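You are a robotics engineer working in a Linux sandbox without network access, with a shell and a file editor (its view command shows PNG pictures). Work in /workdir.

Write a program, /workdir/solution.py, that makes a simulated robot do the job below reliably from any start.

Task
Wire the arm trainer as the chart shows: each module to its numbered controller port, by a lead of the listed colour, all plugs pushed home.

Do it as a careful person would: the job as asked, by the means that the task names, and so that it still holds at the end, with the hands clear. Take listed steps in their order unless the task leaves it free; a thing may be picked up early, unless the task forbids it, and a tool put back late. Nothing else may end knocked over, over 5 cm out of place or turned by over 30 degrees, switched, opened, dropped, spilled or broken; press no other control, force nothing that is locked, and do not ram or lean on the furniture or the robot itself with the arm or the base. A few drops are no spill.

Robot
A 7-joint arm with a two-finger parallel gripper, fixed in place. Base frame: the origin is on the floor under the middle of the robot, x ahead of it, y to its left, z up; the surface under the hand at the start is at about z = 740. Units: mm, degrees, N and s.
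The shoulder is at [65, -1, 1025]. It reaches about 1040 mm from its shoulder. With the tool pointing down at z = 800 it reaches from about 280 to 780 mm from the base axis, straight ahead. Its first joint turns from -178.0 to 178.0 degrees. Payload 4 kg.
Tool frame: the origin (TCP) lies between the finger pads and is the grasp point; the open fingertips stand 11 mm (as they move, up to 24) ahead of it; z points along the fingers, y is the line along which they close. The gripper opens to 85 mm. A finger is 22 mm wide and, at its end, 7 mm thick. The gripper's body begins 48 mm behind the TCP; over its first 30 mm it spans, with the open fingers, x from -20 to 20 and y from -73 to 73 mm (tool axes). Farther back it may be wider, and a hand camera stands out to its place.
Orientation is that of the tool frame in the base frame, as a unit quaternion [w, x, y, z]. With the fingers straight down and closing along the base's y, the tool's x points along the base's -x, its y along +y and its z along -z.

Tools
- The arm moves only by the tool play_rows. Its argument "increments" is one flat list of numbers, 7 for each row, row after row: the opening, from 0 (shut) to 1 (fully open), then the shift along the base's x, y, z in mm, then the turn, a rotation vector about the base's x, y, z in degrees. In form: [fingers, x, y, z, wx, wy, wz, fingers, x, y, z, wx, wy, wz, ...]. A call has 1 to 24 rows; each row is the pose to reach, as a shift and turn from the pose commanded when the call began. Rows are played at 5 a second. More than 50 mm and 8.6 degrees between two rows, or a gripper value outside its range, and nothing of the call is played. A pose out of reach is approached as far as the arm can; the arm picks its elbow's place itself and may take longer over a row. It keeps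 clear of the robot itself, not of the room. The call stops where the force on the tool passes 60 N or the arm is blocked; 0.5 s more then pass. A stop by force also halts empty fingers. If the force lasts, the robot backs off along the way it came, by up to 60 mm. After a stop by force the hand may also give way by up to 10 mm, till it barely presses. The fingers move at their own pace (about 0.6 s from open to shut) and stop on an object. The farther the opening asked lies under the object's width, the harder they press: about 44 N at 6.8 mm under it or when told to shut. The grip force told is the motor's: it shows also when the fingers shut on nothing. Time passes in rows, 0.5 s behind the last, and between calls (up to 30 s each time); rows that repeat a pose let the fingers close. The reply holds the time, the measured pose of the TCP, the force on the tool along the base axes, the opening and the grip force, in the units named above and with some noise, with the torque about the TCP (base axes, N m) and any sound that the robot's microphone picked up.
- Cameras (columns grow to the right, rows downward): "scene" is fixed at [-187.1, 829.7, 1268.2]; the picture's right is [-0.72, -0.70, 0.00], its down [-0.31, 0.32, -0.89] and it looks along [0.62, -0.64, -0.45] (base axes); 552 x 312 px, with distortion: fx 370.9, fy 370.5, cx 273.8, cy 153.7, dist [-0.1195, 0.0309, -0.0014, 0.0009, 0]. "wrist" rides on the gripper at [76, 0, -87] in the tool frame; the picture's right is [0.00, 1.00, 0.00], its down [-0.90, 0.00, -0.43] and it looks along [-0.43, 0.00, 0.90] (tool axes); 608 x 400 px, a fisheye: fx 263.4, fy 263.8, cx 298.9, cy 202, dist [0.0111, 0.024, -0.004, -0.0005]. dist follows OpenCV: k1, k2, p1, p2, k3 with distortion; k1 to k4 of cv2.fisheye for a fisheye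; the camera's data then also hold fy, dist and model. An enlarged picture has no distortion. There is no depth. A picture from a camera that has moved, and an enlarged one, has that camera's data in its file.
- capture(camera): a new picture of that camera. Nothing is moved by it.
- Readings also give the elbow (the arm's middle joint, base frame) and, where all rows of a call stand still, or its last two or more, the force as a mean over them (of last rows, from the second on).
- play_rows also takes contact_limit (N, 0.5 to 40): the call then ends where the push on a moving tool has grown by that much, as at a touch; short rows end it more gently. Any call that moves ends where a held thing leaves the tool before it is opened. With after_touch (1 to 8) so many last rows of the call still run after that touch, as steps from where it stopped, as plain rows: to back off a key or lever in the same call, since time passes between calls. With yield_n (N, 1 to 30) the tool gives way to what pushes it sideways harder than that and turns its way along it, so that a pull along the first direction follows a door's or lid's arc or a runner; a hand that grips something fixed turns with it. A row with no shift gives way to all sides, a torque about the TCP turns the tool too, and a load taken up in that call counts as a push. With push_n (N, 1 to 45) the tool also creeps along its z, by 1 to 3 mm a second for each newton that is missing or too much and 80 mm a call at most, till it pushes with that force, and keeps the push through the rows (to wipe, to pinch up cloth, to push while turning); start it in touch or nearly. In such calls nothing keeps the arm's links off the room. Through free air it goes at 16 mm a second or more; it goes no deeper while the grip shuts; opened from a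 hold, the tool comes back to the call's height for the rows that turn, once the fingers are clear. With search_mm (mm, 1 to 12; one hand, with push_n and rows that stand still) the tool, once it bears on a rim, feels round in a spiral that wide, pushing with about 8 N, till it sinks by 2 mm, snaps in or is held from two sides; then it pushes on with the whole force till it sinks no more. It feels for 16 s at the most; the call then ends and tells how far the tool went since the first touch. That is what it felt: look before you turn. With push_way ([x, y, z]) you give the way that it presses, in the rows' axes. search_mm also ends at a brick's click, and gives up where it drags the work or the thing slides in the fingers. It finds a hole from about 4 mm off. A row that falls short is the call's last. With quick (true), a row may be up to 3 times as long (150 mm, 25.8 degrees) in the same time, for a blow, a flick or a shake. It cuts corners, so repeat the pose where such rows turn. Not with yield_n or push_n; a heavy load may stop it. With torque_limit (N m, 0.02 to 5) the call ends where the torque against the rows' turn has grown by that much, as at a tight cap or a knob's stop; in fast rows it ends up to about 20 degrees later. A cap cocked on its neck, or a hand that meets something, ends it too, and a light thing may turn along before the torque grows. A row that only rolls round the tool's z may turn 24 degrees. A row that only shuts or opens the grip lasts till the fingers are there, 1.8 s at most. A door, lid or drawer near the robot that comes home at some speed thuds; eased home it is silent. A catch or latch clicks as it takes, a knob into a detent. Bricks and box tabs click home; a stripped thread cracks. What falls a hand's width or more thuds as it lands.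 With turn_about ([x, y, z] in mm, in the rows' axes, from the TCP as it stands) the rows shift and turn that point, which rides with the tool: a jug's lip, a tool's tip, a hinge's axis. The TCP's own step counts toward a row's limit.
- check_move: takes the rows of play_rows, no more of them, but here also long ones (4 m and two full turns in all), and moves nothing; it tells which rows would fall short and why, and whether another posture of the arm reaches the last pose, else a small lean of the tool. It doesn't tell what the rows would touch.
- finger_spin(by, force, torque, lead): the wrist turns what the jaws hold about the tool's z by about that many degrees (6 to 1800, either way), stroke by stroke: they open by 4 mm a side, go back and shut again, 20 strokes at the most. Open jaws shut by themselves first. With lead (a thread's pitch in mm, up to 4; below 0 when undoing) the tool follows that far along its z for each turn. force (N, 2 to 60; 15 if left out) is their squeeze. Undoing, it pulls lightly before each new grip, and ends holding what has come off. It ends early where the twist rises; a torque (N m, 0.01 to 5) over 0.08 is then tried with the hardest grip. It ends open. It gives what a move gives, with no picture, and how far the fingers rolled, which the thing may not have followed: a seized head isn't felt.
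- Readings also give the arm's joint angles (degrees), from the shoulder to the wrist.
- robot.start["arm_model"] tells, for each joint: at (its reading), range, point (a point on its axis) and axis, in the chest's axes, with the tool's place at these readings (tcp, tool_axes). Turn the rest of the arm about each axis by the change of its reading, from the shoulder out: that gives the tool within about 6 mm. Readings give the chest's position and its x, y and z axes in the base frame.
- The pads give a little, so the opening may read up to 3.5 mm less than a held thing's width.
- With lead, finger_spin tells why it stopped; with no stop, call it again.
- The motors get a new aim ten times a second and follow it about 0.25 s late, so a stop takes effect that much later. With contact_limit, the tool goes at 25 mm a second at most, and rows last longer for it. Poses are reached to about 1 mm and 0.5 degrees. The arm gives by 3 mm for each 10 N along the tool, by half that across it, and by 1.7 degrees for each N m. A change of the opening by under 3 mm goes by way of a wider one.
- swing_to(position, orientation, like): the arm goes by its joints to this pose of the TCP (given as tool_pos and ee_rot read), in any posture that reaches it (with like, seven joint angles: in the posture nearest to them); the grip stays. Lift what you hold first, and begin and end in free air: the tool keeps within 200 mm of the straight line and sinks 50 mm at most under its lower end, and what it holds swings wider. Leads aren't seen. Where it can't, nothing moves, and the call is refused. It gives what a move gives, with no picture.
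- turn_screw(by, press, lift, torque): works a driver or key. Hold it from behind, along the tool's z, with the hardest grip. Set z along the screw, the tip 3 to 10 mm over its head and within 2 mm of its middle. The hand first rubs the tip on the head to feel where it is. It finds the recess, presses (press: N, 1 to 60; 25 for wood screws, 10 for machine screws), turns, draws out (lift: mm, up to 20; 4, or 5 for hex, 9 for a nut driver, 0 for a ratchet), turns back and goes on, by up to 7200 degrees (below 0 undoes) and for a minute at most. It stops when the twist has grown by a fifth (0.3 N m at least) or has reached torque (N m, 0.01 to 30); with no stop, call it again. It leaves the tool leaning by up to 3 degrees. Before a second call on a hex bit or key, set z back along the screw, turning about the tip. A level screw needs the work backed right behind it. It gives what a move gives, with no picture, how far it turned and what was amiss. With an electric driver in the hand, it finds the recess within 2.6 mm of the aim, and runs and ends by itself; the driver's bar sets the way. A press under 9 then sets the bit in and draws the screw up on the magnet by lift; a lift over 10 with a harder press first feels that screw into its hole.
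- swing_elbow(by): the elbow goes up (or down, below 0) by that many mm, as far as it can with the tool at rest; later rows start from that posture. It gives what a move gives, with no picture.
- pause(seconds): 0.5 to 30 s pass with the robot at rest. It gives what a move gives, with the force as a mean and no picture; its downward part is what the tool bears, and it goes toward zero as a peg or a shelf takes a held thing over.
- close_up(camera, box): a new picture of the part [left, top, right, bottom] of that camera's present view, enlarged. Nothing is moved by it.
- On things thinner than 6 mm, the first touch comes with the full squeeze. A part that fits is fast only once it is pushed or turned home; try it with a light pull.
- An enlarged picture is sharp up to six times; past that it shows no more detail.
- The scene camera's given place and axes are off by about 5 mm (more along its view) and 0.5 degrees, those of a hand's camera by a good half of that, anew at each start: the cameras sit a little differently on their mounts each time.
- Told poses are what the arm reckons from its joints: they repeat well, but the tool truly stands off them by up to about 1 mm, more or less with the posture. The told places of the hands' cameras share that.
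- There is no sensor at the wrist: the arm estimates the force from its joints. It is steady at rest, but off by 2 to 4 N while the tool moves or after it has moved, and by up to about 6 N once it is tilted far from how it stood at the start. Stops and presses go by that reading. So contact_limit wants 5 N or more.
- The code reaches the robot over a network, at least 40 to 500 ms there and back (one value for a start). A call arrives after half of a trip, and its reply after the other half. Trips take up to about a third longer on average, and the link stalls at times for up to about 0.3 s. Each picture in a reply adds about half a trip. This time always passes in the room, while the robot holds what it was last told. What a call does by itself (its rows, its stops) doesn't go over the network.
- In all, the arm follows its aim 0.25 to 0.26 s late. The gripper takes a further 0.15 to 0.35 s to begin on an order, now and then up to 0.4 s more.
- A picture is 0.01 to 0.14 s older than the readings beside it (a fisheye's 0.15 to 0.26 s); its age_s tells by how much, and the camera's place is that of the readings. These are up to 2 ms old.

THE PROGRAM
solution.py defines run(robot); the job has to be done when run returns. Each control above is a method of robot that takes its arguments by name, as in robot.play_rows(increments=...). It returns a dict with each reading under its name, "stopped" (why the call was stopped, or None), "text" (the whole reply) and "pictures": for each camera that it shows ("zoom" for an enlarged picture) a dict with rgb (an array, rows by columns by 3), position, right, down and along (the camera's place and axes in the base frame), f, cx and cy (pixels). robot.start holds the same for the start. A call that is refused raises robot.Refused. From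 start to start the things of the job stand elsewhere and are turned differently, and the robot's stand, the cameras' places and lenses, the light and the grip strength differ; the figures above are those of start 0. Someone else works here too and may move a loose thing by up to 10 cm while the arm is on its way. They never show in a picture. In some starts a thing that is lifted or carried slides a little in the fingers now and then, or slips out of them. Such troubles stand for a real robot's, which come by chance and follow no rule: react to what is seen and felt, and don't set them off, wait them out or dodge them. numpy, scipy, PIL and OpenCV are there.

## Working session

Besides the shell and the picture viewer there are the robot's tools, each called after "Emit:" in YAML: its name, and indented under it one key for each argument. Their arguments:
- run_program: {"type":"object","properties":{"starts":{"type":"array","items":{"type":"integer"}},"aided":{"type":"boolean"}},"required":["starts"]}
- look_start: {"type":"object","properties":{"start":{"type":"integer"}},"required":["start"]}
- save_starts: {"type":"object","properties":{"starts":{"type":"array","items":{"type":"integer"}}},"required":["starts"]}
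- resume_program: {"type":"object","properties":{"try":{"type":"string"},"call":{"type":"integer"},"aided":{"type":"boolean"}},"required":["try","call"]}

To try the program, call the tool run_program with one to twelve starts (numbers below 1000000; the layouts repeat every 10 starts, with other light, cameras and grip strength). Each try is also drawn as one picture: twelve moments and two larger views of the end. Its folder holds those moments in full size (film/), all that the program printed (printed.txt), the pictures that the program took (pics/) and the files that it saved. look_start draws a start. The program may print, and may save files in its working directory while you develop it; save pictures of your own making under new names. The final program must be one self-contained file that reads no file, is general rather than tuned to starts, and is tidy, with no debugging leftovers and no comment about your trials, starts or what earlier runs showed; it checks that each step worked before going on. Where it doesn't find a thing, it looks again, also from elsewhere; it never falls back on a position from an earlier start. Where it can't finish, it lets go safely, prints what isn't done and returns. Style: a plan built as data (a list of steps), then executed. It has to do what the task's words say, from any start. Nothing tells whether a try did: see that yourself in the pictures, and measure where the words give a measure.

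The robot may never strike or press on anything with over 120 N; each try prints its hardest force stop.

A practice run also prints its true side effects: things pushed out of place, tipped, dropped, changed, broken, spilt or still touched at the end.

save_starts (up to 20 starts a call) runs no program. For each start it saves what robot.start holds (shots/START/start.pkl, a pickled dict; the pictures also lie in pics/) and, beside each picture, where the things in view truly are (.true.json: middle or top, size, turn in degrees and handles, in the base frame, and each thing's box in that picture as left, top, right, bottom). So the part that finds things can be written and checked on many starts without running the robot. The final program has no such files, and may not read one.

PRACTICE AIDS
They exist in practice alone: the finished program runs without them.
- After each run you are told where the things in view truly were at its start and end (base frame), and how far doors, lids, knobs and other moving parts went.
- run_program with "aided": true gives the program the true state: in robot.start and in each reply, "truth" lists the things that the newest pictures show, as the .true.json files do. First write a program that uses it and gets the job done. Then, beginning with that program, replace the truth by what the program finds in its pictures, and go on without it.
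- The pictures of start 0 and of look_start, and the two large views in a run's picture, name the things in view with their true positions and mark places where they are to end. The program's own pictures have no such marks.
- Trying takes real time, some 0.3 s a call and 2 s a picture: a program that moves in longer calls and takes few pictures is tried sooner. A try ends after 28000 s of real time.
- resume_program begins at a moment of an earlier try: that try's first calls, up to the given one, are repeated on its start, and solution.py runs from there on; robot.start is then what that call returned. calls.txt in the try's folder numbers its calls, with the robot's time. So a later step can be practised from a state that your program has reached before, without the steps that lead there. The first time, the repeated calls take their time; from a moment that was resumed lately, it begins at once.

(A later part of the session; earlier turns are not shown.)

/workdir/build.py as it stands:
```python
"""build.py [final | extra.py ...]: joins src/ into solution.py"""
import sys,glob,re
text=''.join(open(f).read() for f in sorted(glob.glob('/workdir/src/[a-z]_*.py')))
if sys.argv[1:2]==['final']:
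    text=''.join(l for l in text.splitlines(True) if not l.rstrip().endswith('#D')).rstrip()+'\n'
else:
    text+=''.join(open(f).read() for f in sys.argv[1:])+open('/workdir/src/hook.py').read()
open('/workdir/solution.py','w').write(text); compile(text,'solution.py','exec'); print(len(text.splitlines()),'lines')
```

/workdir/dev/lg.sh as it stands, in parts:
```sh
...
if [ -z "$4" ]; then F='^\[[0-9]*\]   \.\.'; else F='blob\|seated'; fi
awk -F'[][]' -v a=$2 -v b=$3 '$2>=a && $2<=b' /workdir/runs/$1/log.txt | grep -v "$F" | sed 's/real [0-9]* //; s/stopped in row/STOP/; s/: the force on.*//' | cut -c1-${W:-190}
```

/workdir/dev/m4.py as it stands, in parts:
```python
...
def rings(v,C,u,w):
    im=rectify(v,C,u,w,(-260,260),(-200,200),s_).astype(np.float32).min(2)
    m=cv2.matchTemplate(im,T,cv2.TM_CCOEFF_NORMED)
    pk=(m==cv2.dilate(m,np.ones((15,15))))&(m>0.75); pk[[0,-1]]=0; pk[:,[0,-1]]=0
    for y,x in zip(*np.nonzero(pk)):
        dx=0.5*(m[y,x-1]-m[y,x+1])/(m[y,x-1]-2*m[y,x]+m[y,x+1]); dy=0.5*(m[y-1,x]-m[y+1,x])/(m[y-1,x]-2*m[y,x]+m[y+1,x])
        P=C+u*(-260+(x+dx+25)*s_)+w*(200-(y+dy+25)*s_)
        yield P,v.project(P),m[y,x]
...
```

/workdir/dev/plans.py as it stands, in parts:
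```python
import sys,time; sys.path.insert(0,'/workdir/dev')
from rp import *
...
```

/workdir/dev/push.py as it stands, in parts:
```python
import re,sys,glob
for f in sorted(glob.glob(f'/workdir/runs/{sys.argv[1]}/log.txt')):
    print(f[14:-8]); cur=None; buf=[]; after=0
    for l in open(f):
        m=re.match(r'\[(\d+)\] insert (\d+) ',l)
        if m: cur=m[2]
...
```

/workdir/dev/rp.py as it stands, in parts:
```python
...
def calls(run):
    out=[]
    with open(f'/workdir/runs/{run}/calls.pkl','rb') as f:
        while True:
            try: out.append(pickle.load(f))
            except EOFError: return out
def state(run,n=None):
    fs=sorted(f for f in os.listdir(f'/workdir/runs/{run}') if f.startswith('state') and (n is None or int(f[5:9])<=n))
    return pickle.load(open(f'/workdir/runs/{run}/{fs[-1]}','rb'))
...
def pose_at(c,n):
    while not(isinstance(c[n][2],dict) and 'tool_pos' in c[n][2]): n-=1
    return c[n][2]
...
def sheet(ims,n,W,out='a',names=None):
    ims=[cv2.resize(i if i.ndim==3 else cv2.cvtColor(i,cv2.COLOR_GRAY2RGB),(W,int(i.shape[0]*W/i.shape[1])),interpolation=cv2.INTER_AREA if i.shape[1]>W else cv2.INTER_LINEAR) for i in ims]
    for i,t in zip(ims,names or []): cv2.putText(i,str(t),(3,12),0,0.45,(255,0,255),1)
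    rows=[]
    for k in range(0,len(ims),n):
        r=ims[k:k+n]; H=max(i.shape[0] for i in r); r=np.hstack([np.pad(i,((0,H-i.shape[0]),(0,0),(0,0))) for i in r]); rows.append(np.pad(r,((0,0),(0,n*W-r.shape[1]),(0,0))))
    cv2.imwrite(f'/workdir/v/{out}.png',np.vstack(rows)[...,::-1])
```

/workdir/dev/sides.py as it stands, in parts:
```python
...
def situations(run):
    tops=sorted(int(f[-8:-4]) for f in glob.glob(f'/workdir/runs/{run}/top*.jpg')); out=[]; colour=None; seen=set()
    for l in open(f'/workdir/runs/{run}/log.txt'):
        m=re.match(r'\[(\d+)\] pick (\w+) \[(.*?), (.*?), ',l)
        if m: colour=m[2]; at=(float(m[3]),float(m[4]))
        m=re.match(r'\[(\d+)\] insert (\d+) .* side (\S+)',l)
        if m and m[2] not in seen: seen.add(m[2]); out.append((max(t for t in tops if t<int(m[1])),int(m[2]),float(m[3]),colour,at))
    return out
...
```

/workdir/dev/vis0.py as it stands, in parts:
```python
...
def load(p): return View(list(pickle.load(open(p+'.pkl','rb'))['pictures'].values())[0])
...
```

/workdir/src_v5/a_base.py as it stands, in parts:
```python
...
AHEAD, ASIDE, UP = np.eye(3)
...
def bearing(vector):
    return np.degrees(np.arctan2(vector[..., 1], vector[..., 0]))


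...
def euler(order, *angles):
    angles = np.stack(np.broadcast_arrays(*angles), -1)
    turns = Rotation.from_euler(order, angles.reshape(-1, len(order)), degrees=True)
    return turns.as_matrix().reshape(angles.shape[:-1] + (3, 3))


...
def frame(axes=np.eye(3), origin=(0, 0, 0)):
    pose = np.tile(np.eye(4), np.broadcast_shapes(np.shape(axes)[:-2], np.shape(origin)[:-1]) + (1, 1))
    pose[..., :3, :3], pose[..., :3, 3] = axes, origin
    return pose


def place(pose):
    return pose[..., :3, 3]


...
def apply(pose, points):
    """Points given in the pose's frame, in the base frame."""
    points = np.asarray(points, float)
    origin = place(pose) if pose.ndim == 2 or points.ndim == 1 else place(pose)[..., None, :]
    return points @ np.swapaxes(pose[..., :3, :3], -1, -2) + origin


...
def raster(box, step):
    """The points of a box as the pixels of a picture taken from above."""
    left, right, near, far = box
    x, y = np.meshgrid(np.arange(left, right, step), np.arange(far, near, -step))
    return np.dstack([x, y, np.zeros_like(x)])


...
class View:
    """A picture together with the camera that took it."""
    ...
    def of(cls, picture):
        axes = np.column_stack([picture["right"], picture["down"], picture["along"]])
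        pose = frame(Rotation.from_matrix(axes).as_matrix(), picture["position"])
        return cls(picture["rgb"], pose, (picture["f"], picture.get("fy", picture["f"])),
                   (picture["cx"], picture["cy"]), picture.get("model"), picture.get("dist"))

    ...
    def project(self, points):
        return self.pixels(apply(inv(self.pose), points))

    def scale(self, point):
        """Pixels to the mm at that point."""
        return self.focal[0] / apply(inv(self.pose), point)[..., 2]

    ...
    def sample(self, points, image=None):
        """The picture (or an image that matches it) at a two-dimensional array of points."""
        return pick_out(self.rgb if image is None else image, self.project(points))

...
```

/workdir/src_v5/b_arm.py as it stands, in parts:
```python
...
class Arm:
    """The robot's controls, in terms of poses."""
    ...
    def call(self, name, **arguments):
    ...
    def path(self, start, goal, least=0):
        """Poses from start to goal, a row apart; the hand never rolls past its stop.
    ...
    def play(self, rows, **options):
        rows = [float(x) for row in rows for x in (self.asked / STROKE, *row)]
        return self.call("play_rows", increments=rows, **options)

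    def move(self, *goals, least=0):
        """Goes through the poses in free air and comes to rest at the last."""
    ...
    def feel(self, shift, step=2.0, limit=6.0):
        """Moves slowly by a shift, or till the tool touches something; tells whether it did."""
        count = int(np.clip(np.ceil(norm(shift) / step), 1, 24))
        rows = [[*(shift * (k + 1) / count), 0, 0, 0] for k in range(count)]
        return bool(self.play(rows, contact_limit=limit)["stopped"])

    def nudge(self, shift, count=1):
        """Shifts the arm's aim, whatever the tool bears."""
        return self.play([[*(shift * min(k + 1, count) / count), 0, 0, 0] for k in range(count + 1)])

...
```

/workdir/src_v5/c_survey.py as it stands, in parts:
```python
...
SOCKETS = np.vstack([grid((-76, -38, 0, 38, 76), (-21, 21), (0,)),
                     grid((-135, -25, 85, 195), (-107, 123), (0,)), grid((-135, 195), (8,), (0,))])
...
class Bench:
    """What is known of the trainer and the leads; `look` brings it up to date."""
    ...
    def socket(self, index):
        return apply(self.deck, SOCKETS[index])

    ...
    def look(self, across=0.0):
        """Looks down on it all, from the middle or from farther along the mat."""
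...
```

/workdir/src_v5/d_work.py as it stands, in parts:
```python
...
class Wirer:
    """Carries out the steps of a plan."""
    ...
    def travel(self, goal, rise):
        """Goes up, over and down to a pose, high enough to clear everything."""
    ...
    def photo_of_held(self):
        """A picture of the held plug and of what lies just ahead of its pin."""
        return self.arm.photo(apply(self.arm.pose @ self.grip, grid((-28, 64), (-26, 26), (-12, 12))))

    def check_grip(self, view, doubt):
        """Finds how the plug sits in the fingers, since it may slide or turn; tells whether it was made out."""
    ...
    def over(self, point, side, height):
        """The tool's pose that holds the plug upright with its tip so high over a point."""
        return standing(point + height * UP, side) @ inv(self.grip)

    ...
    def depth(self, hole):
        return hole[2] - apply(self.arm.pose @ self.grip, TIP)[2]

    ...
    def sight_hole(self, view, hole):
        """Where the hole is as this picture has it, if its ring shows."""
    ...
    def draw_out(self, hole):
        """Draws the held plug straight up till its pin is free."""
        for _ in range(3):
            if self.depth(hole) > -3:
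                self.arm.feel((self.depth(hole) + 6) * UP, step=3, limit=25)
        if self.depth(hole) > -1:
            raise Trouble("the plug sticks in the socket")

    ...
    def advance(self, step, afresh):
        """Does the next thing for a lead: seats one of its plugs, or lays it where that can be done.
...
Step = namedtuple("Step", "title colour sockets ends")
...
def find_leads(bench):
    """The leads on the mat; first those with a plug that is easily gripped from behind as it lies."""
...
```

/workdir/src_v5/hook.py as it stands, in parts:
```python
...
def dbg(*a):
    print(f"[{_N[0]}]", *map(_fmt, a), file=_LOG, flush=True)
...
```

View /workdir/v/a.png

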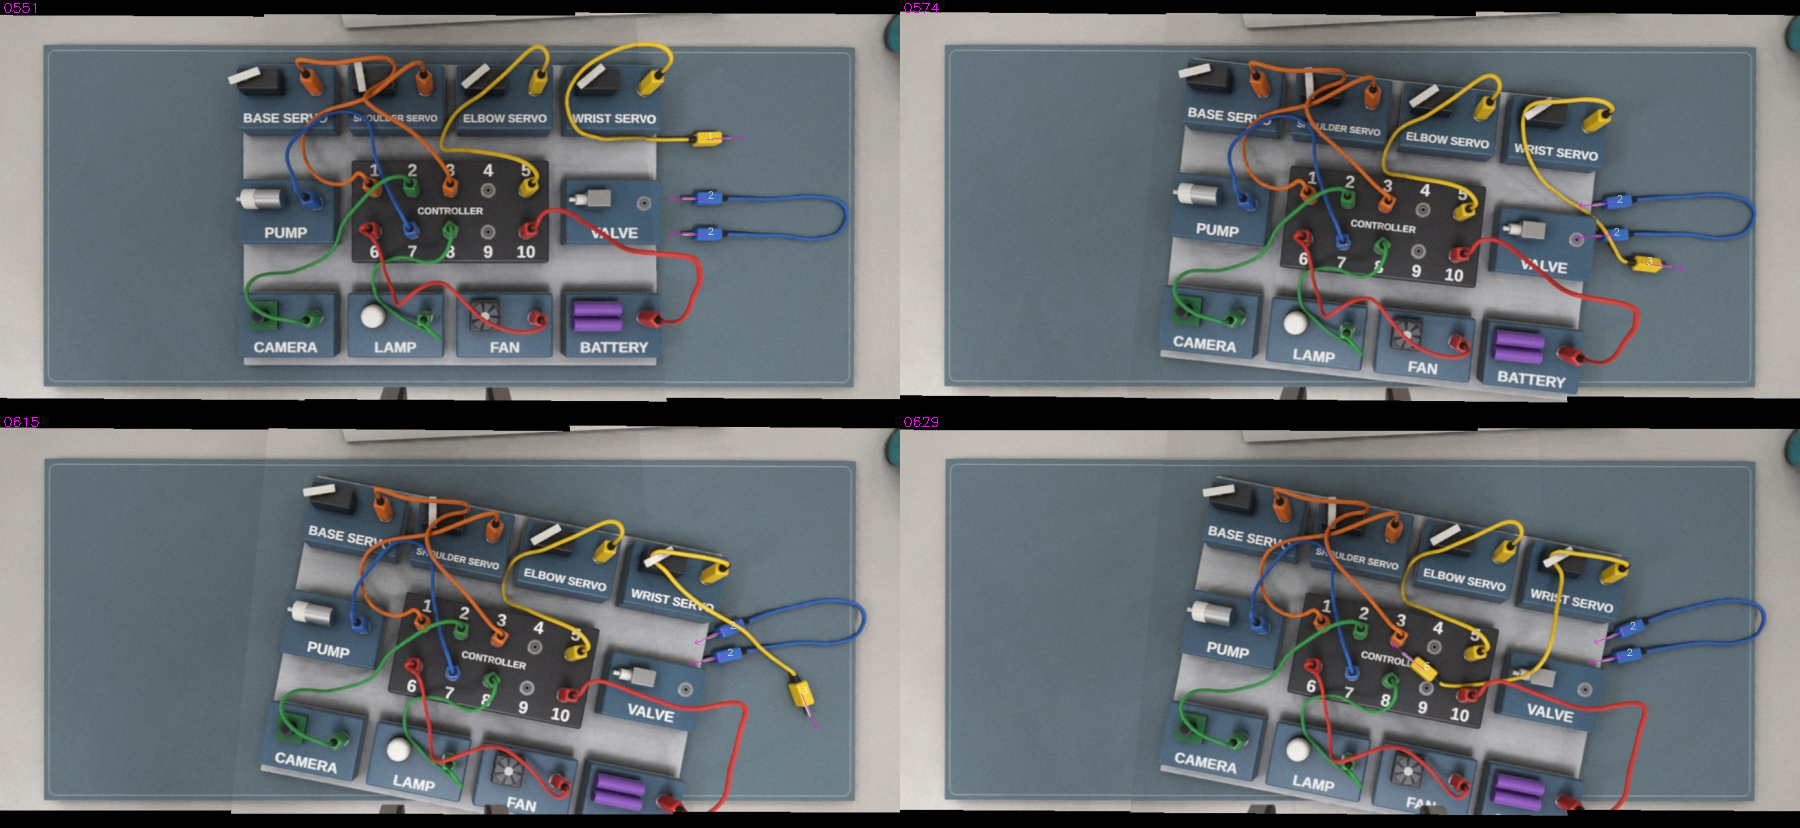

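```bash
cd /workdir; cat > dev/expC.py <<'E'
def true_z(w):
    held = w.arm.pose @ w.grip
    sv = View.of(w.arm.robot.start["pictures"]["scene"]); px = sv.project(place(held)); h = 40 * sv.scale(place(held))
    r = w.arm.call("close_up", camera="scene", box=[int(max(px[0] - h, 0)), int(max(px[1] - h, 0)), int(min(px[0] + h, 552)), int(min(px[1] + h, 312))])
    ts = [t for t in r["truth"] if t["name"] == w.colour + " plug"]
    return min(ts, key=lambda t: norm(np.array(t["centre"]) - place(held)))["centre"][2] if ts else None
def dbg_grip(w): pass
def run(robot):
    arm = Arm(robot); bench = Bench(arm); bench.look()
    lead = next(l for l in find_leads(bench) if l.colour == "orange")
    step = Step("x", "orange", (1, 13), lead.ends); w = Wirer(arm, bench, [step])
    def insert(socket, side):
        hole = bench.socket(socket); w.travel(w.over(hole, side, 14), 30)
        for k in range(16):
            target, rows = [(17.5, 8), (19, 4), (24, 4), (24, 2)][k % 4]
            if k % 4 == 0:
                view = w.photo_of_held(); w.check_grip(view, 0.7); aim0 = w.sight_hole(view, hole)
            aim = aim0 + euler("Z", side) @ [[0.6, 0, 0], [1.6, 0, 0], [-0.6, 0, 0], [0.6, 1.2, 0]][k // 4]
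            arm.move(w.over(aim, side, 3.5)); arm.feel(-15 * UP, step=1.5); d0 = w.depth(hole)
            if d0 < 4.5: dbg("EXP miss"); continue
            snap = "snap" in arm.nudge((d0 - target) * UP, rows)["text"]; d1, f1 = w.depth(hole), arm.reply["force"]; aimed = target
            while not snap and aimed < 26:
                aimed += 1.5; snap = "snap" in arm.nudge(-1.5 * UP, 3)["text"]
            d2, z2, f2 = w.depth(hole), true_z(w), arm.reply["force"][2]
            arm.nudge((aimed - 29) * UP, 3); d3, z3, f3 = w.depth(hole), true_z(w), arm.reply["force"][2]
            arm.nudge((29 - w.depth(hole)) * UP, 2); d4, z4 = w.depth(hole), true_z(w)
            dbg("EXP", k, target, rows, "d0", d0, "d1", d1, f1[2], "| snap at aim", aimed, d2, z2, f2, "| hard", d3, z3, f3, "| relaxed", d4, z4)
            w.draw_out(hole)
        raise SystemError
    w.insert = insert
    with suppress(SystemError): w.advance(step, False)
E
python build.py dev/expC.py
```

```text
1777 lines
```

Emit:
run_program:
  starts: [49,42]
  aided: true

```text
start 49: the program ran to its end; ended at 223 s after 161 calls; force stops 0; side effects: wr orange0 lead a is still touched; picture: runs/019_start49/film.png
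truly, at the start (base frame, mm): orange lead middle [322.0, 567.0, 753.0]; orange plug middle [377.0, 488.0, 756.0], turned -38.0 degrees; orange plug middle [403.0, 515.0, 756.0], turned -47.0 degrees; orange lead middle [899.0, 110.0, 753.0]; orange plug middle [818.0, 162.0, 756.0], turned -41.0 degrees; orange plug middle [844.0, 189.0, 756.0], turned -46.0 degrees; yellow lead middle [172.0, 412.0, 753.0]; yellow plug middle [227.0, 333.0, 756.0], turned -38.0 degrees; yellow plug middle [253.0, 360.0, 756.0], turned -47.0 degrees; yellow lead middle [749.0, -45.0, 753.0]; yellow plug middle [694.0, 34.0, 756.0], turned -46.0 degrees; blue lead middle [372.0, 619.0, 753.0]; blue plug middle [427.0, 540.0, 756.0], turned -37.0 degrees; blue plug middle [453.0, 567.0, 756.0], turned -46.0 degrees; blue lead middle [799.0, 7.0, 753.0]; green lead middle [222.0, 464.0, 753.0]
truly, at the end (base frame, mm): orange lead middle [415.0, 400.0, 797.0]; orange plug middle [497.0, 328.0, 811.0], turned -59.0 degrees; orange plug middle [356.0, 538.0, 756.0], turned 128.0 degrees; yellow lead middle [172.0, 412.0, 753.0]; yellow plug middle [227.0, 333.0, 756.0], turned 33.0 degrees; yellow plug middle [253.0, 360.0, 756.0], turned 29.0 degrees; yellow lead middle [749.0, -45.0, 753.0]; yellow plug middle [695.0, 34.0, 756.0], turned -45.0 degrees; blue lead middle [372.0, 619.0, 753.0]; blue plug middle [427.0, 540.0, 756.0], turned -44.0 degrees; blue plug middle [453.0, 567.0, 756.0], turned 31.0 degrees; blue lead middle [799.0, 6.0, 753.0]; blue plug middle [718.0, 58.0, 756.0], turned 20.0 degrees; green lead middle [222.0, 464.0, 753.0]; green plug middle [277.0, 385.0, 756.0], turned -12.0 degrees; green plug middle [303.0, 412.0, 756.0], turned -37.0 degrees

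start 42: the program ran to its end; ended at 243 s after 164 calls; force stops 0; side effects: wr orange0 lead b is still touched; picture: runs/019_start42/film.png
truly, at the start (base frame, mm): orange lead middle [367.0, 526.0, 753.0]; orange plug middle [424.0, 448.0, 756.0], turned -37.0 degrees; orange plug middle [449.0, 476.0, 756.0], turned -46.0 degrees; orange lead middle [954.0, 82.0, 753.0]; orange plug middle [872.0, 132.0, 756.0], turned -39.0 degrees; orange plug middle [898.0, 160.0, 756.0], turned -45.0 degrees; yellow lead middle [221.0, 368.0, 753.0]; yellow plug middle [277.0, 290.0, 756.0], turned -37.0 degrees; yellow plug middle [303.0, 318.0, 756.0], turned -46.0 degrees; yellow lead middle [807.0, -76.0, 753.0]; yellow plug middle [726.0, -27.0, 756.0], turned -39.0 degrees; yellow plug middle [751.0, 1.0, 756.0], turned -45.0 degrees; blue lead middle [416.0, 579.0, 753.0]; blue plug middle [473.0, 501.0, 756.0], turned -36.0 degrees; blue plug middle [498.0, 529.0, 756.0], turned -45.0 degrees; blue lead middle [856.0, -24.0, 753.0]
truly, at the end (base frame, mm): orange lead middle [516.0, 387.0, 802.0]; orange plug middle [405.0, 479.0, 758.0], turned 142.0 degrees; orange plug middle [548.0, 290.0, 803.0], turned -59.0 degrees; yellow lead middle [221.0, 368.0, 753.0]; yellow plug middle [277.0, 290.0, 756.0], turned 20.0 degrees; yellow plug middle [303.0, 318.0, 756.0], turned 32.0 degrees; yellow lead middle [807.0, -76.0, 753.0]; blue lead middle [416.0, 579.0, 753.0]; blue plug middle [473.0, 501.0, 756.0], turned 19.0 degrees; blue plug middle [499.0, 529.0, 756.0], turned 20.0 degrees; blue lead middle [856.0, -24.0, 753.0]; blue plug middle [775.0, 27.0, 756.0], turned -113.0 degrees; green lead middle [270.0, 420.0,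 753.0]; green plug middle [326.0, 343.0, 756.0], turned -18.0 degrees; green plug middle [352.0, 371.0, 756.0], turned 10.0 degrees; green lead middle [906.0, 29.0, 753.0]
```

```bash
cd /workdir; grep -h -e EXP -e CRASH -A0 runs/019*/log.txt | cut -c1-200; grep -A12 CRASH runs/019*/log.txt | tail -15
```

```text
[40] EXP 0 17.50 8 d0 8.09 d1 12.61 8.60 | snap at aim 17.50 12.61 791.00 8.60 | hard 14.32 790.00 25.40 | relaxed 14.34 790.00
--
[49] EXP 1 19 4 d0 8.51 d1 13.42 10.20 | snap at aim 19 13.42 791.00 10.20 | hard 14.44 790.00 23.50 | relaxed 14.36 790.00
--
[58] EXP 2 24 4 d0 8.51 d1 14.27 14.70 | snap at aim 24 14.27 790.00 14.70 | hard 14.29 790.00 22.60 | relaxed 14.21 790.00
--
[67] EXP 3 24 2 d0 8.19 d1 14.32 16.40 | snap at aim 24 14.32 790.00 16.40 | hard 14.26 790.00 24.50 | relaxed 14.24 790.00
--
[79] EXP 4 17.50 8 d0 8.61 d1 10.71 11.80 | snap at aim 19.00 14.41 790.00 9.40 | hard 14.49 790.00 23.90 | relaxed 14.55 790.00
--
[88] EXP 5 19 4 d0 8.63 d1 14.42 9.10 | snap at aim 19 14.42 790.00 9.10 | hard 14.48 790.00 23.90 | relaxed 14.50 790.00
--
[97] EXP 6 24 4 d0 7.19 d1 14.81 14.10 | snap at aim 24 14.81 790.00 14.10 | hard 14.88 790.00 20.60 | relaxed 14.77 790.00
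--
[106] EXP 7 24 2 d0 5.35 d1 14.48 15.50 | snap at aim 24 14.48 790.00 15.50 | hard 14.50 790.00 23.70 | relaxed 14.42 790.00
--
[123] EXP 8 17.50 8 d0 7.44 d1 8.07 11.00 | snap at aim 26.50 10.19 794.00 22.20 | hard 13.58 791.00 20.00 | relaxed 13.55 791.00
--
[137] EXP 9 19 4 d0 5.65 d1 9.21 16.00 | snap at aim 26.50 10.98 794.00 24.60 | hard 13.78 791.00 22.50 | relaxed 13.94 791.00
--
[140] EXP miss
--
[142] EXP miss
--
[146] EXP miss
--
[159] EXP 13 19 4 d0 5.72 d1 9.79 15.60 | snap at aim 26.50 14.06 791.00 21.20 | hard 14.41 791.00 23.70 | relaxed 14.47 791.00
--
[162] EXP miss
--
[164] EXP miss
--
[42] EXP 0 17.50 8 d0 8.25 d1 12.46 11.20 | snap at aim 19.00 14.15 790.00 11.80 | hard 14.55 790.00 27.20 | relaxed 14.52 790.00
--
[51] EXP 1 19 4 d0 8.41 d1 13.60 11.70 | snap at aim 19 13.60 791.00 11.70 | hard 14.44 790.00 26.60 | relaxed 14.42 790.00
--
[60] EXP 2 24 4 d0 8.72 d1 14.53 23.20 | snap at aim 24 14.53 790.00 23.20 | hard 14.63 790.00 31.70 | relaxed 14.55 790.00
--
[70] EXP 3 24 2 d0 8.52 d1 14.87 23.70 | snap at aim 24 14.87 790.00 23.70 | hard 14.91 790.00 31.80 | relaxed 14.86 790.00
--
[83] EXP 4 17.50 8 d0 8.42 d1 12.22 10.20 | snap at aim 19.00 14.22 790.00 10.20 | hard 14.33 790.00 26.10 | relaxed 14.33 790.00
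--
[92] EXP 5 19 4 d0 8.60 d1 14.24 10.80 | snap at aim 19 14.24 790.00 10.80 | hard 14.34 790.00 26.80 | relaxed 14.32 790.00
--
[95] EXP miss
--
[97] EXP miss
--
[108] EXP 8 17.50 8 d0 8.98 d1 10.84 14.40 | snap at aim 19.00 13.86 791.00 12.80 | hard 14.72 790.00 27.30 | relaxed 14.72 790.00
--
[117] EXP 9 19 4 d0 8.25 d1 14.84 16.80 | snap at aim 19 14.84 790.00 16.80 | hard 14.94 790.00 31.90 | relaxed 15.00 790.00
--
[127] EXP 10 24 4 d0 8.52 d1 15.04 18.30 | snap at aim 24 15.04 790.00 18.30 | hard 15.08 790.00 27.00 | relaxed 15.05 790.00
--
[136] EXP 11 24 2 d0 9.00 d1 15.18 18.00 | snap at aim 24 15.18 790.00 18.00 | hard 15.16 790.00 25.00 | relaxed 15.20 790.00
--
[141] EXP miss
--
[143] EXP miss
--
[151] EXP 14 24 4 d0 8.85 d1 14.50 19.00 | snap at aim 24 14.50 790.00 19.00 | hard 14.44 790.00 26.70 | relaxed 14.52 790.00
--
[160] EXP 15 24 2 d0 8.35 d1 14.65 19.30 | snap at aim 24 14.65 790.00 19.30 | hard 14.62 790.00 27.90 | relaxed 14.66 790.00
```

```bash
cd /workdir; for r in 43 44; do grep -B1 -A0 -e HOOKED -e "cable has caught" runs/018_start$r/log.txt | grep -v "^--" | sed 's/real [0-9]* //; s/play_rows/r/; s/the force on the tool.*//' | cut -c1-150; done;  sed -n '/^\[155\]/,/^\[160\]/p' runs/018_start43/log.txt | grep -v -e "fit near" | sed 's/real [0-9]* //; s/play_rows/r/' | cut -c1-150
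```

```text
[59]   .. r 24 t 133.70 p [642.6, 177.0, 876.9] F [0.0, 1.5, -1.0] o 44.90 q [36, 54, 44, 64, -36, 76, -26] stopped in row 13: 
[59] HOOKED [642.6, 177.0, 876.9] [0.0, 1.5, -1.0] [0.0, 1.0, 0.5]
[62]   .. r 24 t 142.70 p [642.8, 220.6, 901.8] F [0.8, 1.2, -1.9] o 44.90 q [38, 54, 43, 57, -34, 80, -32] stopped in row 17: 
[62] HOOKED [642.8, 220.6, 901.8] [0.8, 1.2, -1.9] [-1.0, 0.1, -0.2]
[65]   .. r 24 t 151.30 p [641.5, 221.8, 885.3] F [0.3, 1.9, -1.4] o 44.90 q [38, 55, 43, 59, -34, 78, -32] stopped in row 14: 
[65] HOOKED [641.5, 221.8, 885.3] [0.3, 1.9, -1.4] [1.0, 0.0, -1.2]
[143]   .. r 24 t 344.80 p [555.8, 200.8, 920.9] F [1.0, 1.8, -2.5] o 24.80 q [20, 57, 38, 60, -56, 106, -36] stopped in row 18: 
[143] HOOKED [555.8, 200.8, 920.9] [1.0, 1.8, -2.5] [0.8, 1.9, -1.8]
[158]   .. r 2 t 377.70 p [353.0, 344.1, 778.4] F [2.9, 3.0, -2.6] o 11.90 q [17, 56, -13, 92, -32, 59, 142]
[158] TROUBLE a cable has caught on the hand
[220]   .. r 2 t 526.20 p [431.3, 432.9, 775.9] F [1.1, 3.5, -0.3] o 11.90 q [26, 68, -5, 63, -39, 77, 133]
[220] TROUBLE a cable has caught on the hand
[222]   .. r 24 t 529.80 p [431.1, 432.9, 797.3] F [1.7, 1.5, -1.3] o 24.80 q [26, 66, -5, 63, -39, 78, 132] stopped in row 4: 
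[222] HOOKED [431.1, 432.9, 797.3] [1.7, 1.5, -1.3] [0.0, 2.9, -0.6]
[286]   .. r 3 t 684.60 p [365.2, 447.4, 775.1] F [2.2, 2.8, -0.5] o 11.90 q [1, 66, -46, 106, -35, 16, 121]
[286] TROUBLE a cable has caught on the hand
[342]   .. r 2 t 825.80 p [276.5, 399.7, 780.1] F [1.3, 2.3, -0.6] o 11.90 q [13, 70, -49, 83, 7, 63, 114]
[342] TROUBLE a cable has caught on the hand
[530]   .. r 24 t 1296.70 p [477.4, 464.3, 893.5] F [0.4, 1.3, -1.0] o 44.90 q [43, 59, -1, 40, -8, 90, -43] stopped in row 16: 
[530] HOOKED [477.4, 464.3, 893.5] [0.4, 1.3, -1.0] [1.5, 1.7, 0.5]
[533]   .. r 24 t 1304.80 p [435.4, 447.7, 846.5] F [1.1, 1.4, -0.7] o 44.90 q [44, 54, -2, 60, -8, 75, -43] stopped in row 10: 
[533] HOOKED [435.4, 447.7, 846.5] [1.1, 1.4, -0.7] [2.6, 2.3, -0.6]
[74]   .. r 23 t 174.60 p [522.0, 74.0, 934.2] F [-0.3, 0.0, -1.0] o 24.80 q [-2, 46, 10, 70, -30, 95, -34] stopped in row 19: 
[74] HOOKED [522.0, 74.0, 934.2] [-0.3, 0.0, -1.0] [-1.1, 0.8, 0.2]
[681]   .. r 24 t 1550.90 p [699.9, -2.8, 880.2] F [-1.6, 1.1, 1.2] o 25.20 q [-16, 45, 1, 83, -50, 49, -79] stopped in row 9: 
[681] HOOKED [699.9, -2.8, 880.2] [-1.6, 1.1, 1.2] [-2.1, 0.9, -0.5]
[155]   .. r 2 t 373.40 p [353.0, 343.4, 778.4] F [0.4, 3.1, 1.1] o 11.90 q [18, 56, -12, 92, -32, 59, 143]
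[156] held tip [15.14, 0.04, 46.72] angle 40.49 1.03
[157]   .. r 12 t 376.60 p [352.5, 342.7, 808.7] F [0.9, 2.4, -2.9] o 11.90 q [18, 52, -13, 92, -32, 62, 141] stopped in row 8: the force on the tool 
[158]   .. r 2 t 377.70 p [353.0, 344.1, 778.4] F [2.9, 3.0, -2.6] o 11.90 q [17, 56, -13, 92, -32, 59, 142]
[158] TROUBLE a cable has caught on the hand
[159]   .. r 2 t 379.30 p [352.9, 344.1, 778.5] F [3.3, 2.6, -2.4] o 24.80 q [17, 56, -13, 92, -32, 59, 142]
[160]   .. r 24 t 387.30 p [353.0, 344.1, 960.4] F [0.3, 2.9, -4.0] o 24.80 q [17, 38, -13, 87, -31, 79, 130]
```

```bash
cd /workdir; cat > dev/noring.py <<'E'
import sys,re,glob; sys.path.insert(0,'/workdir/dev')
from rp import *
ims=[];names=[]
for f in sorted(glob.glob(f'/workdir/runs/{sys.argv[1]}/log.txt')):
    run=f.split('/')[-2]; c=None; new=False
    for l in open(f):
        if '] insert' in l: new=True; tag=l.split()[2]
        if '] ring' in l: new=False
        if 'NO RING' in l and new:
            new=False; c=c or calls(run); n=int(l[1:l.index(']')]); im=view(c,n).rgb; h,w=im.shape[:2]
            ims.append(im); names.append(f'{run[-2:]}:{n} I{tag}')
print(len(ims)); sheet(ims[:28],7,250,names=names)
E
python dev/noring.py '018*'
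```

```text
34
```

View /workdir/v/a.png

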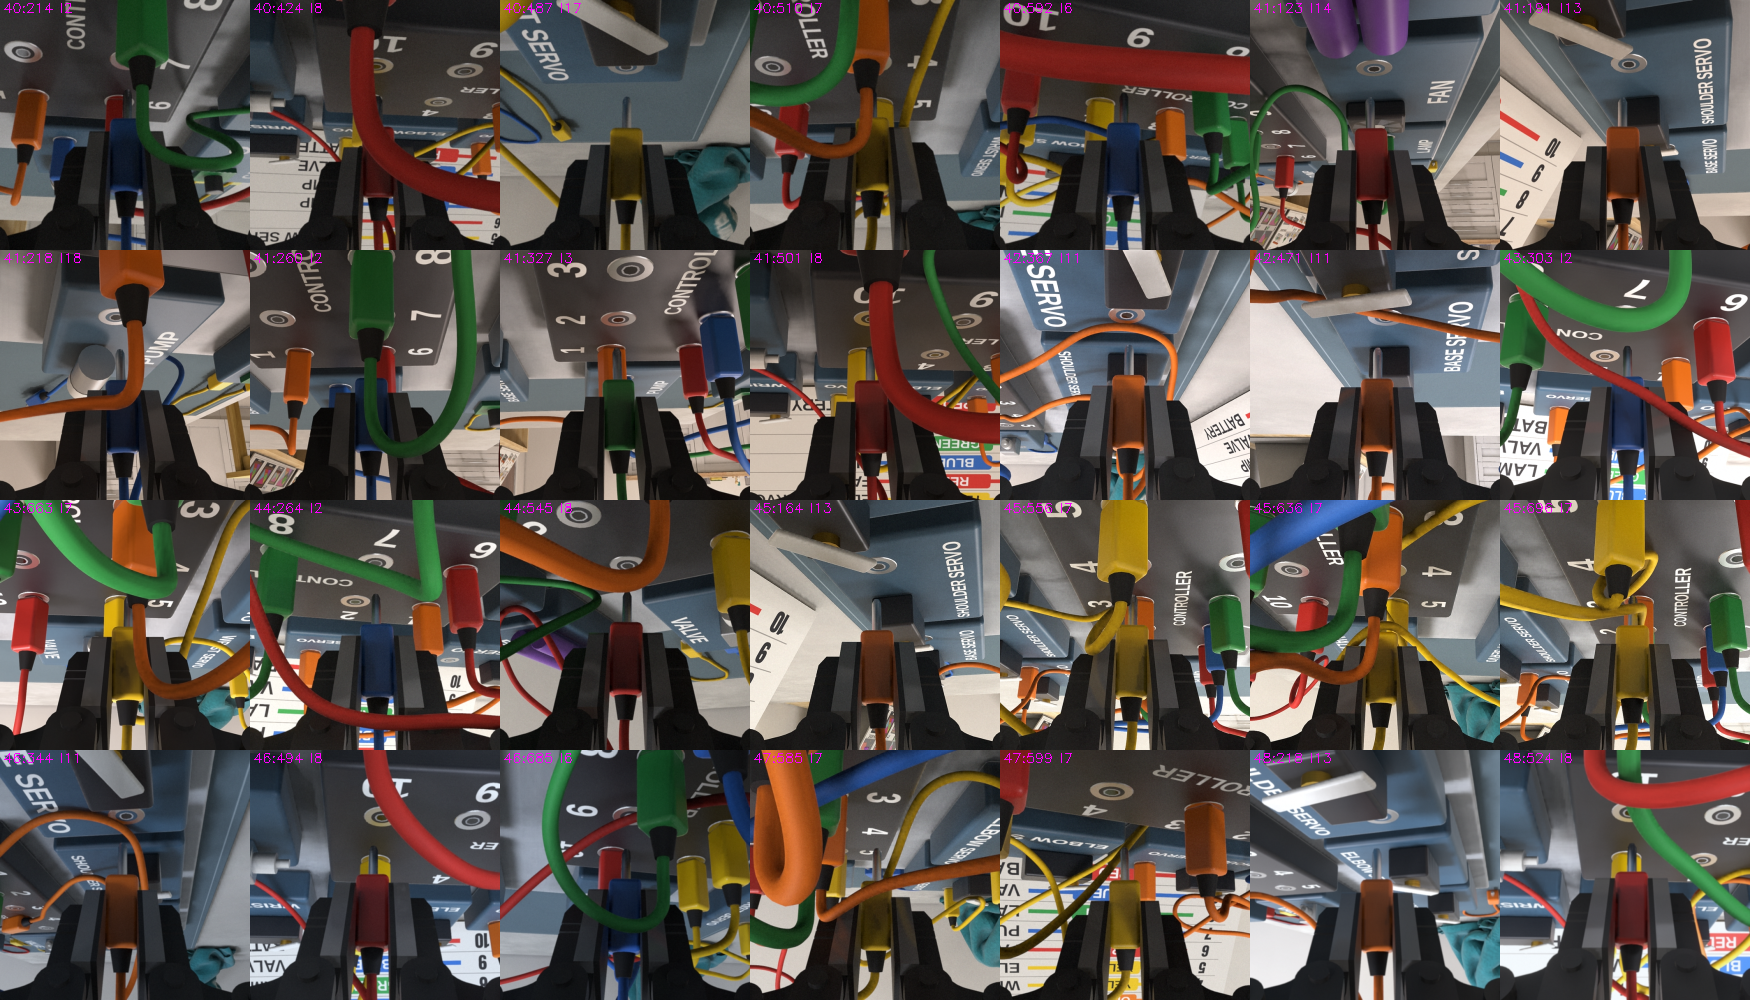

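```bash
cd /workdir; cat > dev/rings.py <<'E'
import sys,re,glob,pickle; sys.path.insert(0,'/workdir/dev')
from rp import *
out=[]
for f in sorted(glob.glob('/workdir/runs/018*/log.txt')):
    run=f.split('/')[-2]; c=calls(run); pend=[]
    for l in open(f):
        m=re.match(r'\[(\d+)\] insert (\d+) .* side (\S+)',l)
        if m: sock,side=int(m[2]),float(m[3]); pend=[]
        if '] held tip' in l: tip=np.array(eval(re.search(r'tip (\[.*?\])',l)[1]))
        if '] ring' in l or 'NO RING' in l: pend.append((int(l[1:l.index(']')]),tip,'ring' in l))
        if '] home' in l:
            n=int(l[1:l.index(']')]); st=state(run,n); r=pose_at(c,n); pose=S.frame(S.Rotation.from_quat(np.roll(r['ee_rot'],-1)).as_matrix(),r['tool_pos'])
            k,tip,seen=pend[-1]; v=view(c,k,st['mount'])
            out.append(dict(run=run[-2:],n=k,sock=sock,side=side+S.bearing(st['deck'][:3,0]),view=(v.rgb,v.pose,v.focal,v.centre),hole=S.apply(st['deck'],S.SOCKETS[sock]),true=S.apply(pose,tip),seen=seen,tries=len(pend),deck=st['deck'],seated=list(st['seated']),gains=st['gains'],tip=tip))
pickle.dump(out,open('/tmp/rings.pkl','wb')); print(len(out))
E
python dev/rings.py; cat > dev/t.py <<'E'
import sys,pickle; sys.path.insert(0,'/workdir/dev')
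from rp import *
D=pickle.load(open('/tmp/rings.pkl','rb')); ims=[];names=[]
for run in sorted({d['run'] for d in D}):
    e=np.array([(S.euler('Z',d['side']).T@(d['true']-d['hole']))[:2] for d in D if d['run']==run]); t=np.array([d['tip'][1] for d in D if d['run']==run])
    print(run,'true-hole mean',e.mean(0),'sd',e.std(0),'tip y',t.mean().round(2),t.std().round(2))
for d in D:
    if not d['seen']:
        v=S.View(*d['view']); pl=S.frame(S.euler('Z',d['side']+90),d['hole']-0.7*S.UP)
        ims.append(v.sample(S.apply(pl,S.raster((-20,20,-20,20),0.25)))); names.append(f"{d['run']}:{d['n']} {d['tries']}")
sheet(ims,10,160,names=names)
E
python dev/t.py
```

```text
204
40 true-hole mean [0.32 0.58] sd [0.63 0.5 ] tip y -0.32 0.49
41 true-hole mean [ 0.09 -0.26] sd [0.37 0.4 ] tip y -0.28 0.73
42 true-hole mean [ 0.19 -0.32] sd [0.51 0.75] tip y 0.48 0.35
43 true-hole mean [0.   0.01] sd [0.28 0.45] tip y -0.04 0.5
44 true-hole mean [-0.21 -0.22] sd [0.63 0.48] tip y 0.54 0.57
45 true-hole mean [ 0.08 -0.01] sd [0.59 0.51] tip y -0.12 0.57
46 true-hole mean [-0.49 -1.13] sd [0.78 0.57] tip y 0.63 0.48
47 true-hole mean [-0.01 -0.3 ] sd [0.35 0.66] tip y 0.19 0.77
48 true-hole mean [ 0.26 -0.02] sd [0.72 0.47] tip y 0.21 0.63
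49 true-hole mean [ 0.24 -0.14] sd [0.69 0.48] tip y 0.5 0.61
```

View /workdir/v/a.png

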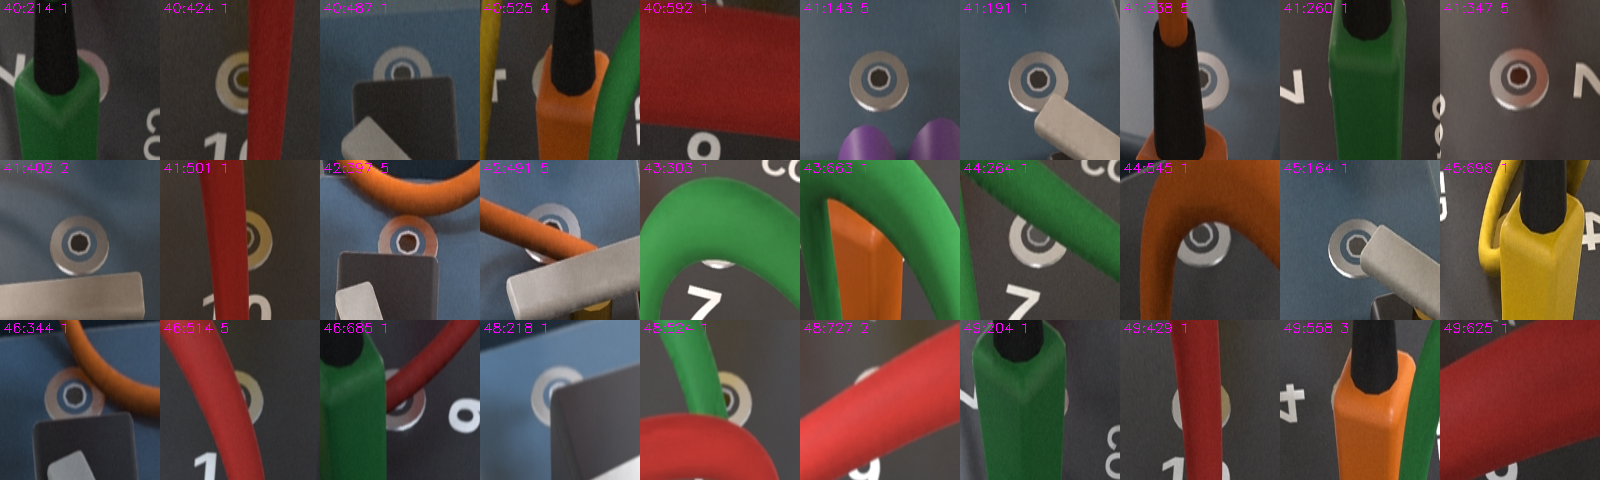

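```bash
cd /workdir; f(){ sed -n "/^\[$2\]/,/^\[$3\]/p" runs/018_start$1/log.txt | grep -e "held tip" -e depth -e home | cut -c1-120; echo; }; f 41 117 147; f 41 327 351; f 46 494 518; f 46 135 151; f 48 606 660
```

```text
[118] held tip [18.4, 0.3, 46.37] angle 44.64 1.06
[123] held tip [20.08, -0.8, 47.48] angle 44.92 0.98
[125] depth 2.48 offset (0.6, 0) off [-0.71, -0.23, -2.48]
[128] held tip [20.05, -0.73, 47.22] angle 45.08 1.12
[130] depth 1.12 offset (2.9, 0) off [-0.8, 0.05, -1.12]
[133] held tip [20.58, -0.52, 47.33] angle 45.21 1.11
[135] depth 2.24 offset (-1.7, 0) off [0.34, -0.11, -2.24]
[138] held tip [20.26, -0.64, 47.03] angle 45.20 1.12
[140] depth 0.96 offset (0.6, 2.3) off [0.11, 0.28, -0.96]
[143] held tip [20.34, -0.36, 47.19] angle 45.24 1.06
[145] depth 5.36 offset (0.6, -2.3) off [-0.63, 1.46, -5.36]

[327] held tip [18.73, -1.15, 46.28] angle 48.04 1.12
[329] depth 4.48 offset (0.6, 0) off [-0.09, -0.31, -4.48]
[332] held tip [19.04, -1.07, 46.64] angle 48.05 1.13
[334] depth 1.93 offset (2.9, 0) off [-1.35, 0.06, -1.93]
[337] held tip [19.09, -0.79, 46.82] angle 47.93 1.14
[339] depth 2.29 offset (-1.7, 0) off [1.11, -0.28, -2.29]
[342] held tip [18.79, -1.08, 46.45] angle 47.99 1.11
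[344] depth 0.78 offset (0.6, 2.3) off [0.55, 0.41, -0.78]
[347] held tip [18.73, -1.16, 46.37] angle 47.98 1.13
[349] depth 8.18 offset (0.6, -2.3) off [-0.26, 1.97, -8.18]

[494] held tip [11.95, 0.14, 47.03] angle 35.46 1.10
[496] depth 0.98 offset (0.6, 0) off [-0.44, 0.31, -0.98]
[499] held tip [12.38, 0.16, 47.28] angle 35.62 1.06
[501] depth 1.14 offset (2.9, 0) off [0.03, -0.26, -1.14]
[504] held tip [12.19, -0.02, 47.38] angle 35.61 1.10
[506] depth 1.31 offset (-1.7, 0) off [0.0, 0.49, -1.31]
[509] held tip [12.19, 0.18, 47.61] angle 35.55 1.12
[511] depth 1.31 offset (0.6, 2.3) off [-0.65, -0.16, -1.31]
[514] held tip [12.08, 0.35, 47.29] angle 35.72 1.12
[516] depth 8.67 offset (0.6, -2.3) off [-1.06, 0.37, -8.67]

[136] held tip [12.59, 0.79, 44.98] angle 37.95 1.13
[138] depth 2.67 offset (0.6, 0) off [-0.82, 0.53, -2.67]
[141] held tip [13.02, 1.17, 45.13] angle 38.20 1.14
[143] depth 1.36 offset (2.9, 0) off [-0.43, 0.12, -1.36]
[146] held tip [12.7, 0.79, 45.15] angle 38.12 1.13
[148] depth 8.86 offset (-1.7, 0) off [0.67, 0.15, -8.86]
[150] home [0.6, 0.42, -14.26] from hole [-1.22, -0.41, -14.26]

[609] held tip [15.93, -0.8, 47.83] angle 40.59 1.13
[614] held tip [16.33, 0.86, 47.99] angle 40.85 0.80
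[616] depth 0.86 offset (0.6, 0) off [-0.5, 1.36, -0.86]
[619] held tip [16.41, 0.4, 48.25] angle 40.80 0.87
[621] depth 0.48 offset (2.9, 0) off [-0.61, 1.58, -0.48]
[624] held tip [16.3, -0.6, 48.15] angle 40.77 0.93
[626] depth 1.56 offset (-1.7, 0) off [0.04, 0.82, -1.56]
[629] held tip [16.54, 0.52, 48.42] angle 40.73 0.91
[631] depth 3.53 offset (0.6, 2.3) off [-1.35, -2.15, -3.53]
[634] held tip [16.49, -0.75, 48.52] angle 40.63 0.93
[636] depth 0.98 offset (0.6, -2.3) off [-0.24, 0.5, -0.98]
[639] held tip [16.43, 0.22, 48.47] angle 40.66 0.93
[641] depth -0.01 offset (5, 0) off [-0.64, 1.11, 0.01]
[644] held tip [16.67, -0.13, 48.37] angle 40.90 0.88
[646] depth 0.80 offset (-3.8, 0) off [0.66, 0.59, -0.8]
[649] held tip [16.54, -0.03, 48.0] angle 40.88 0.93
[653] held tip [16.98, -0.45, 48.3] angle 41.04 0.87
[655] depth 4.75 offset (0.6, 0) off [-1.18, 0.64, -4.75]
[659] home [-1.32, 0.35, -11.68] from hole [-0.85, 0.4, -11.68]
```

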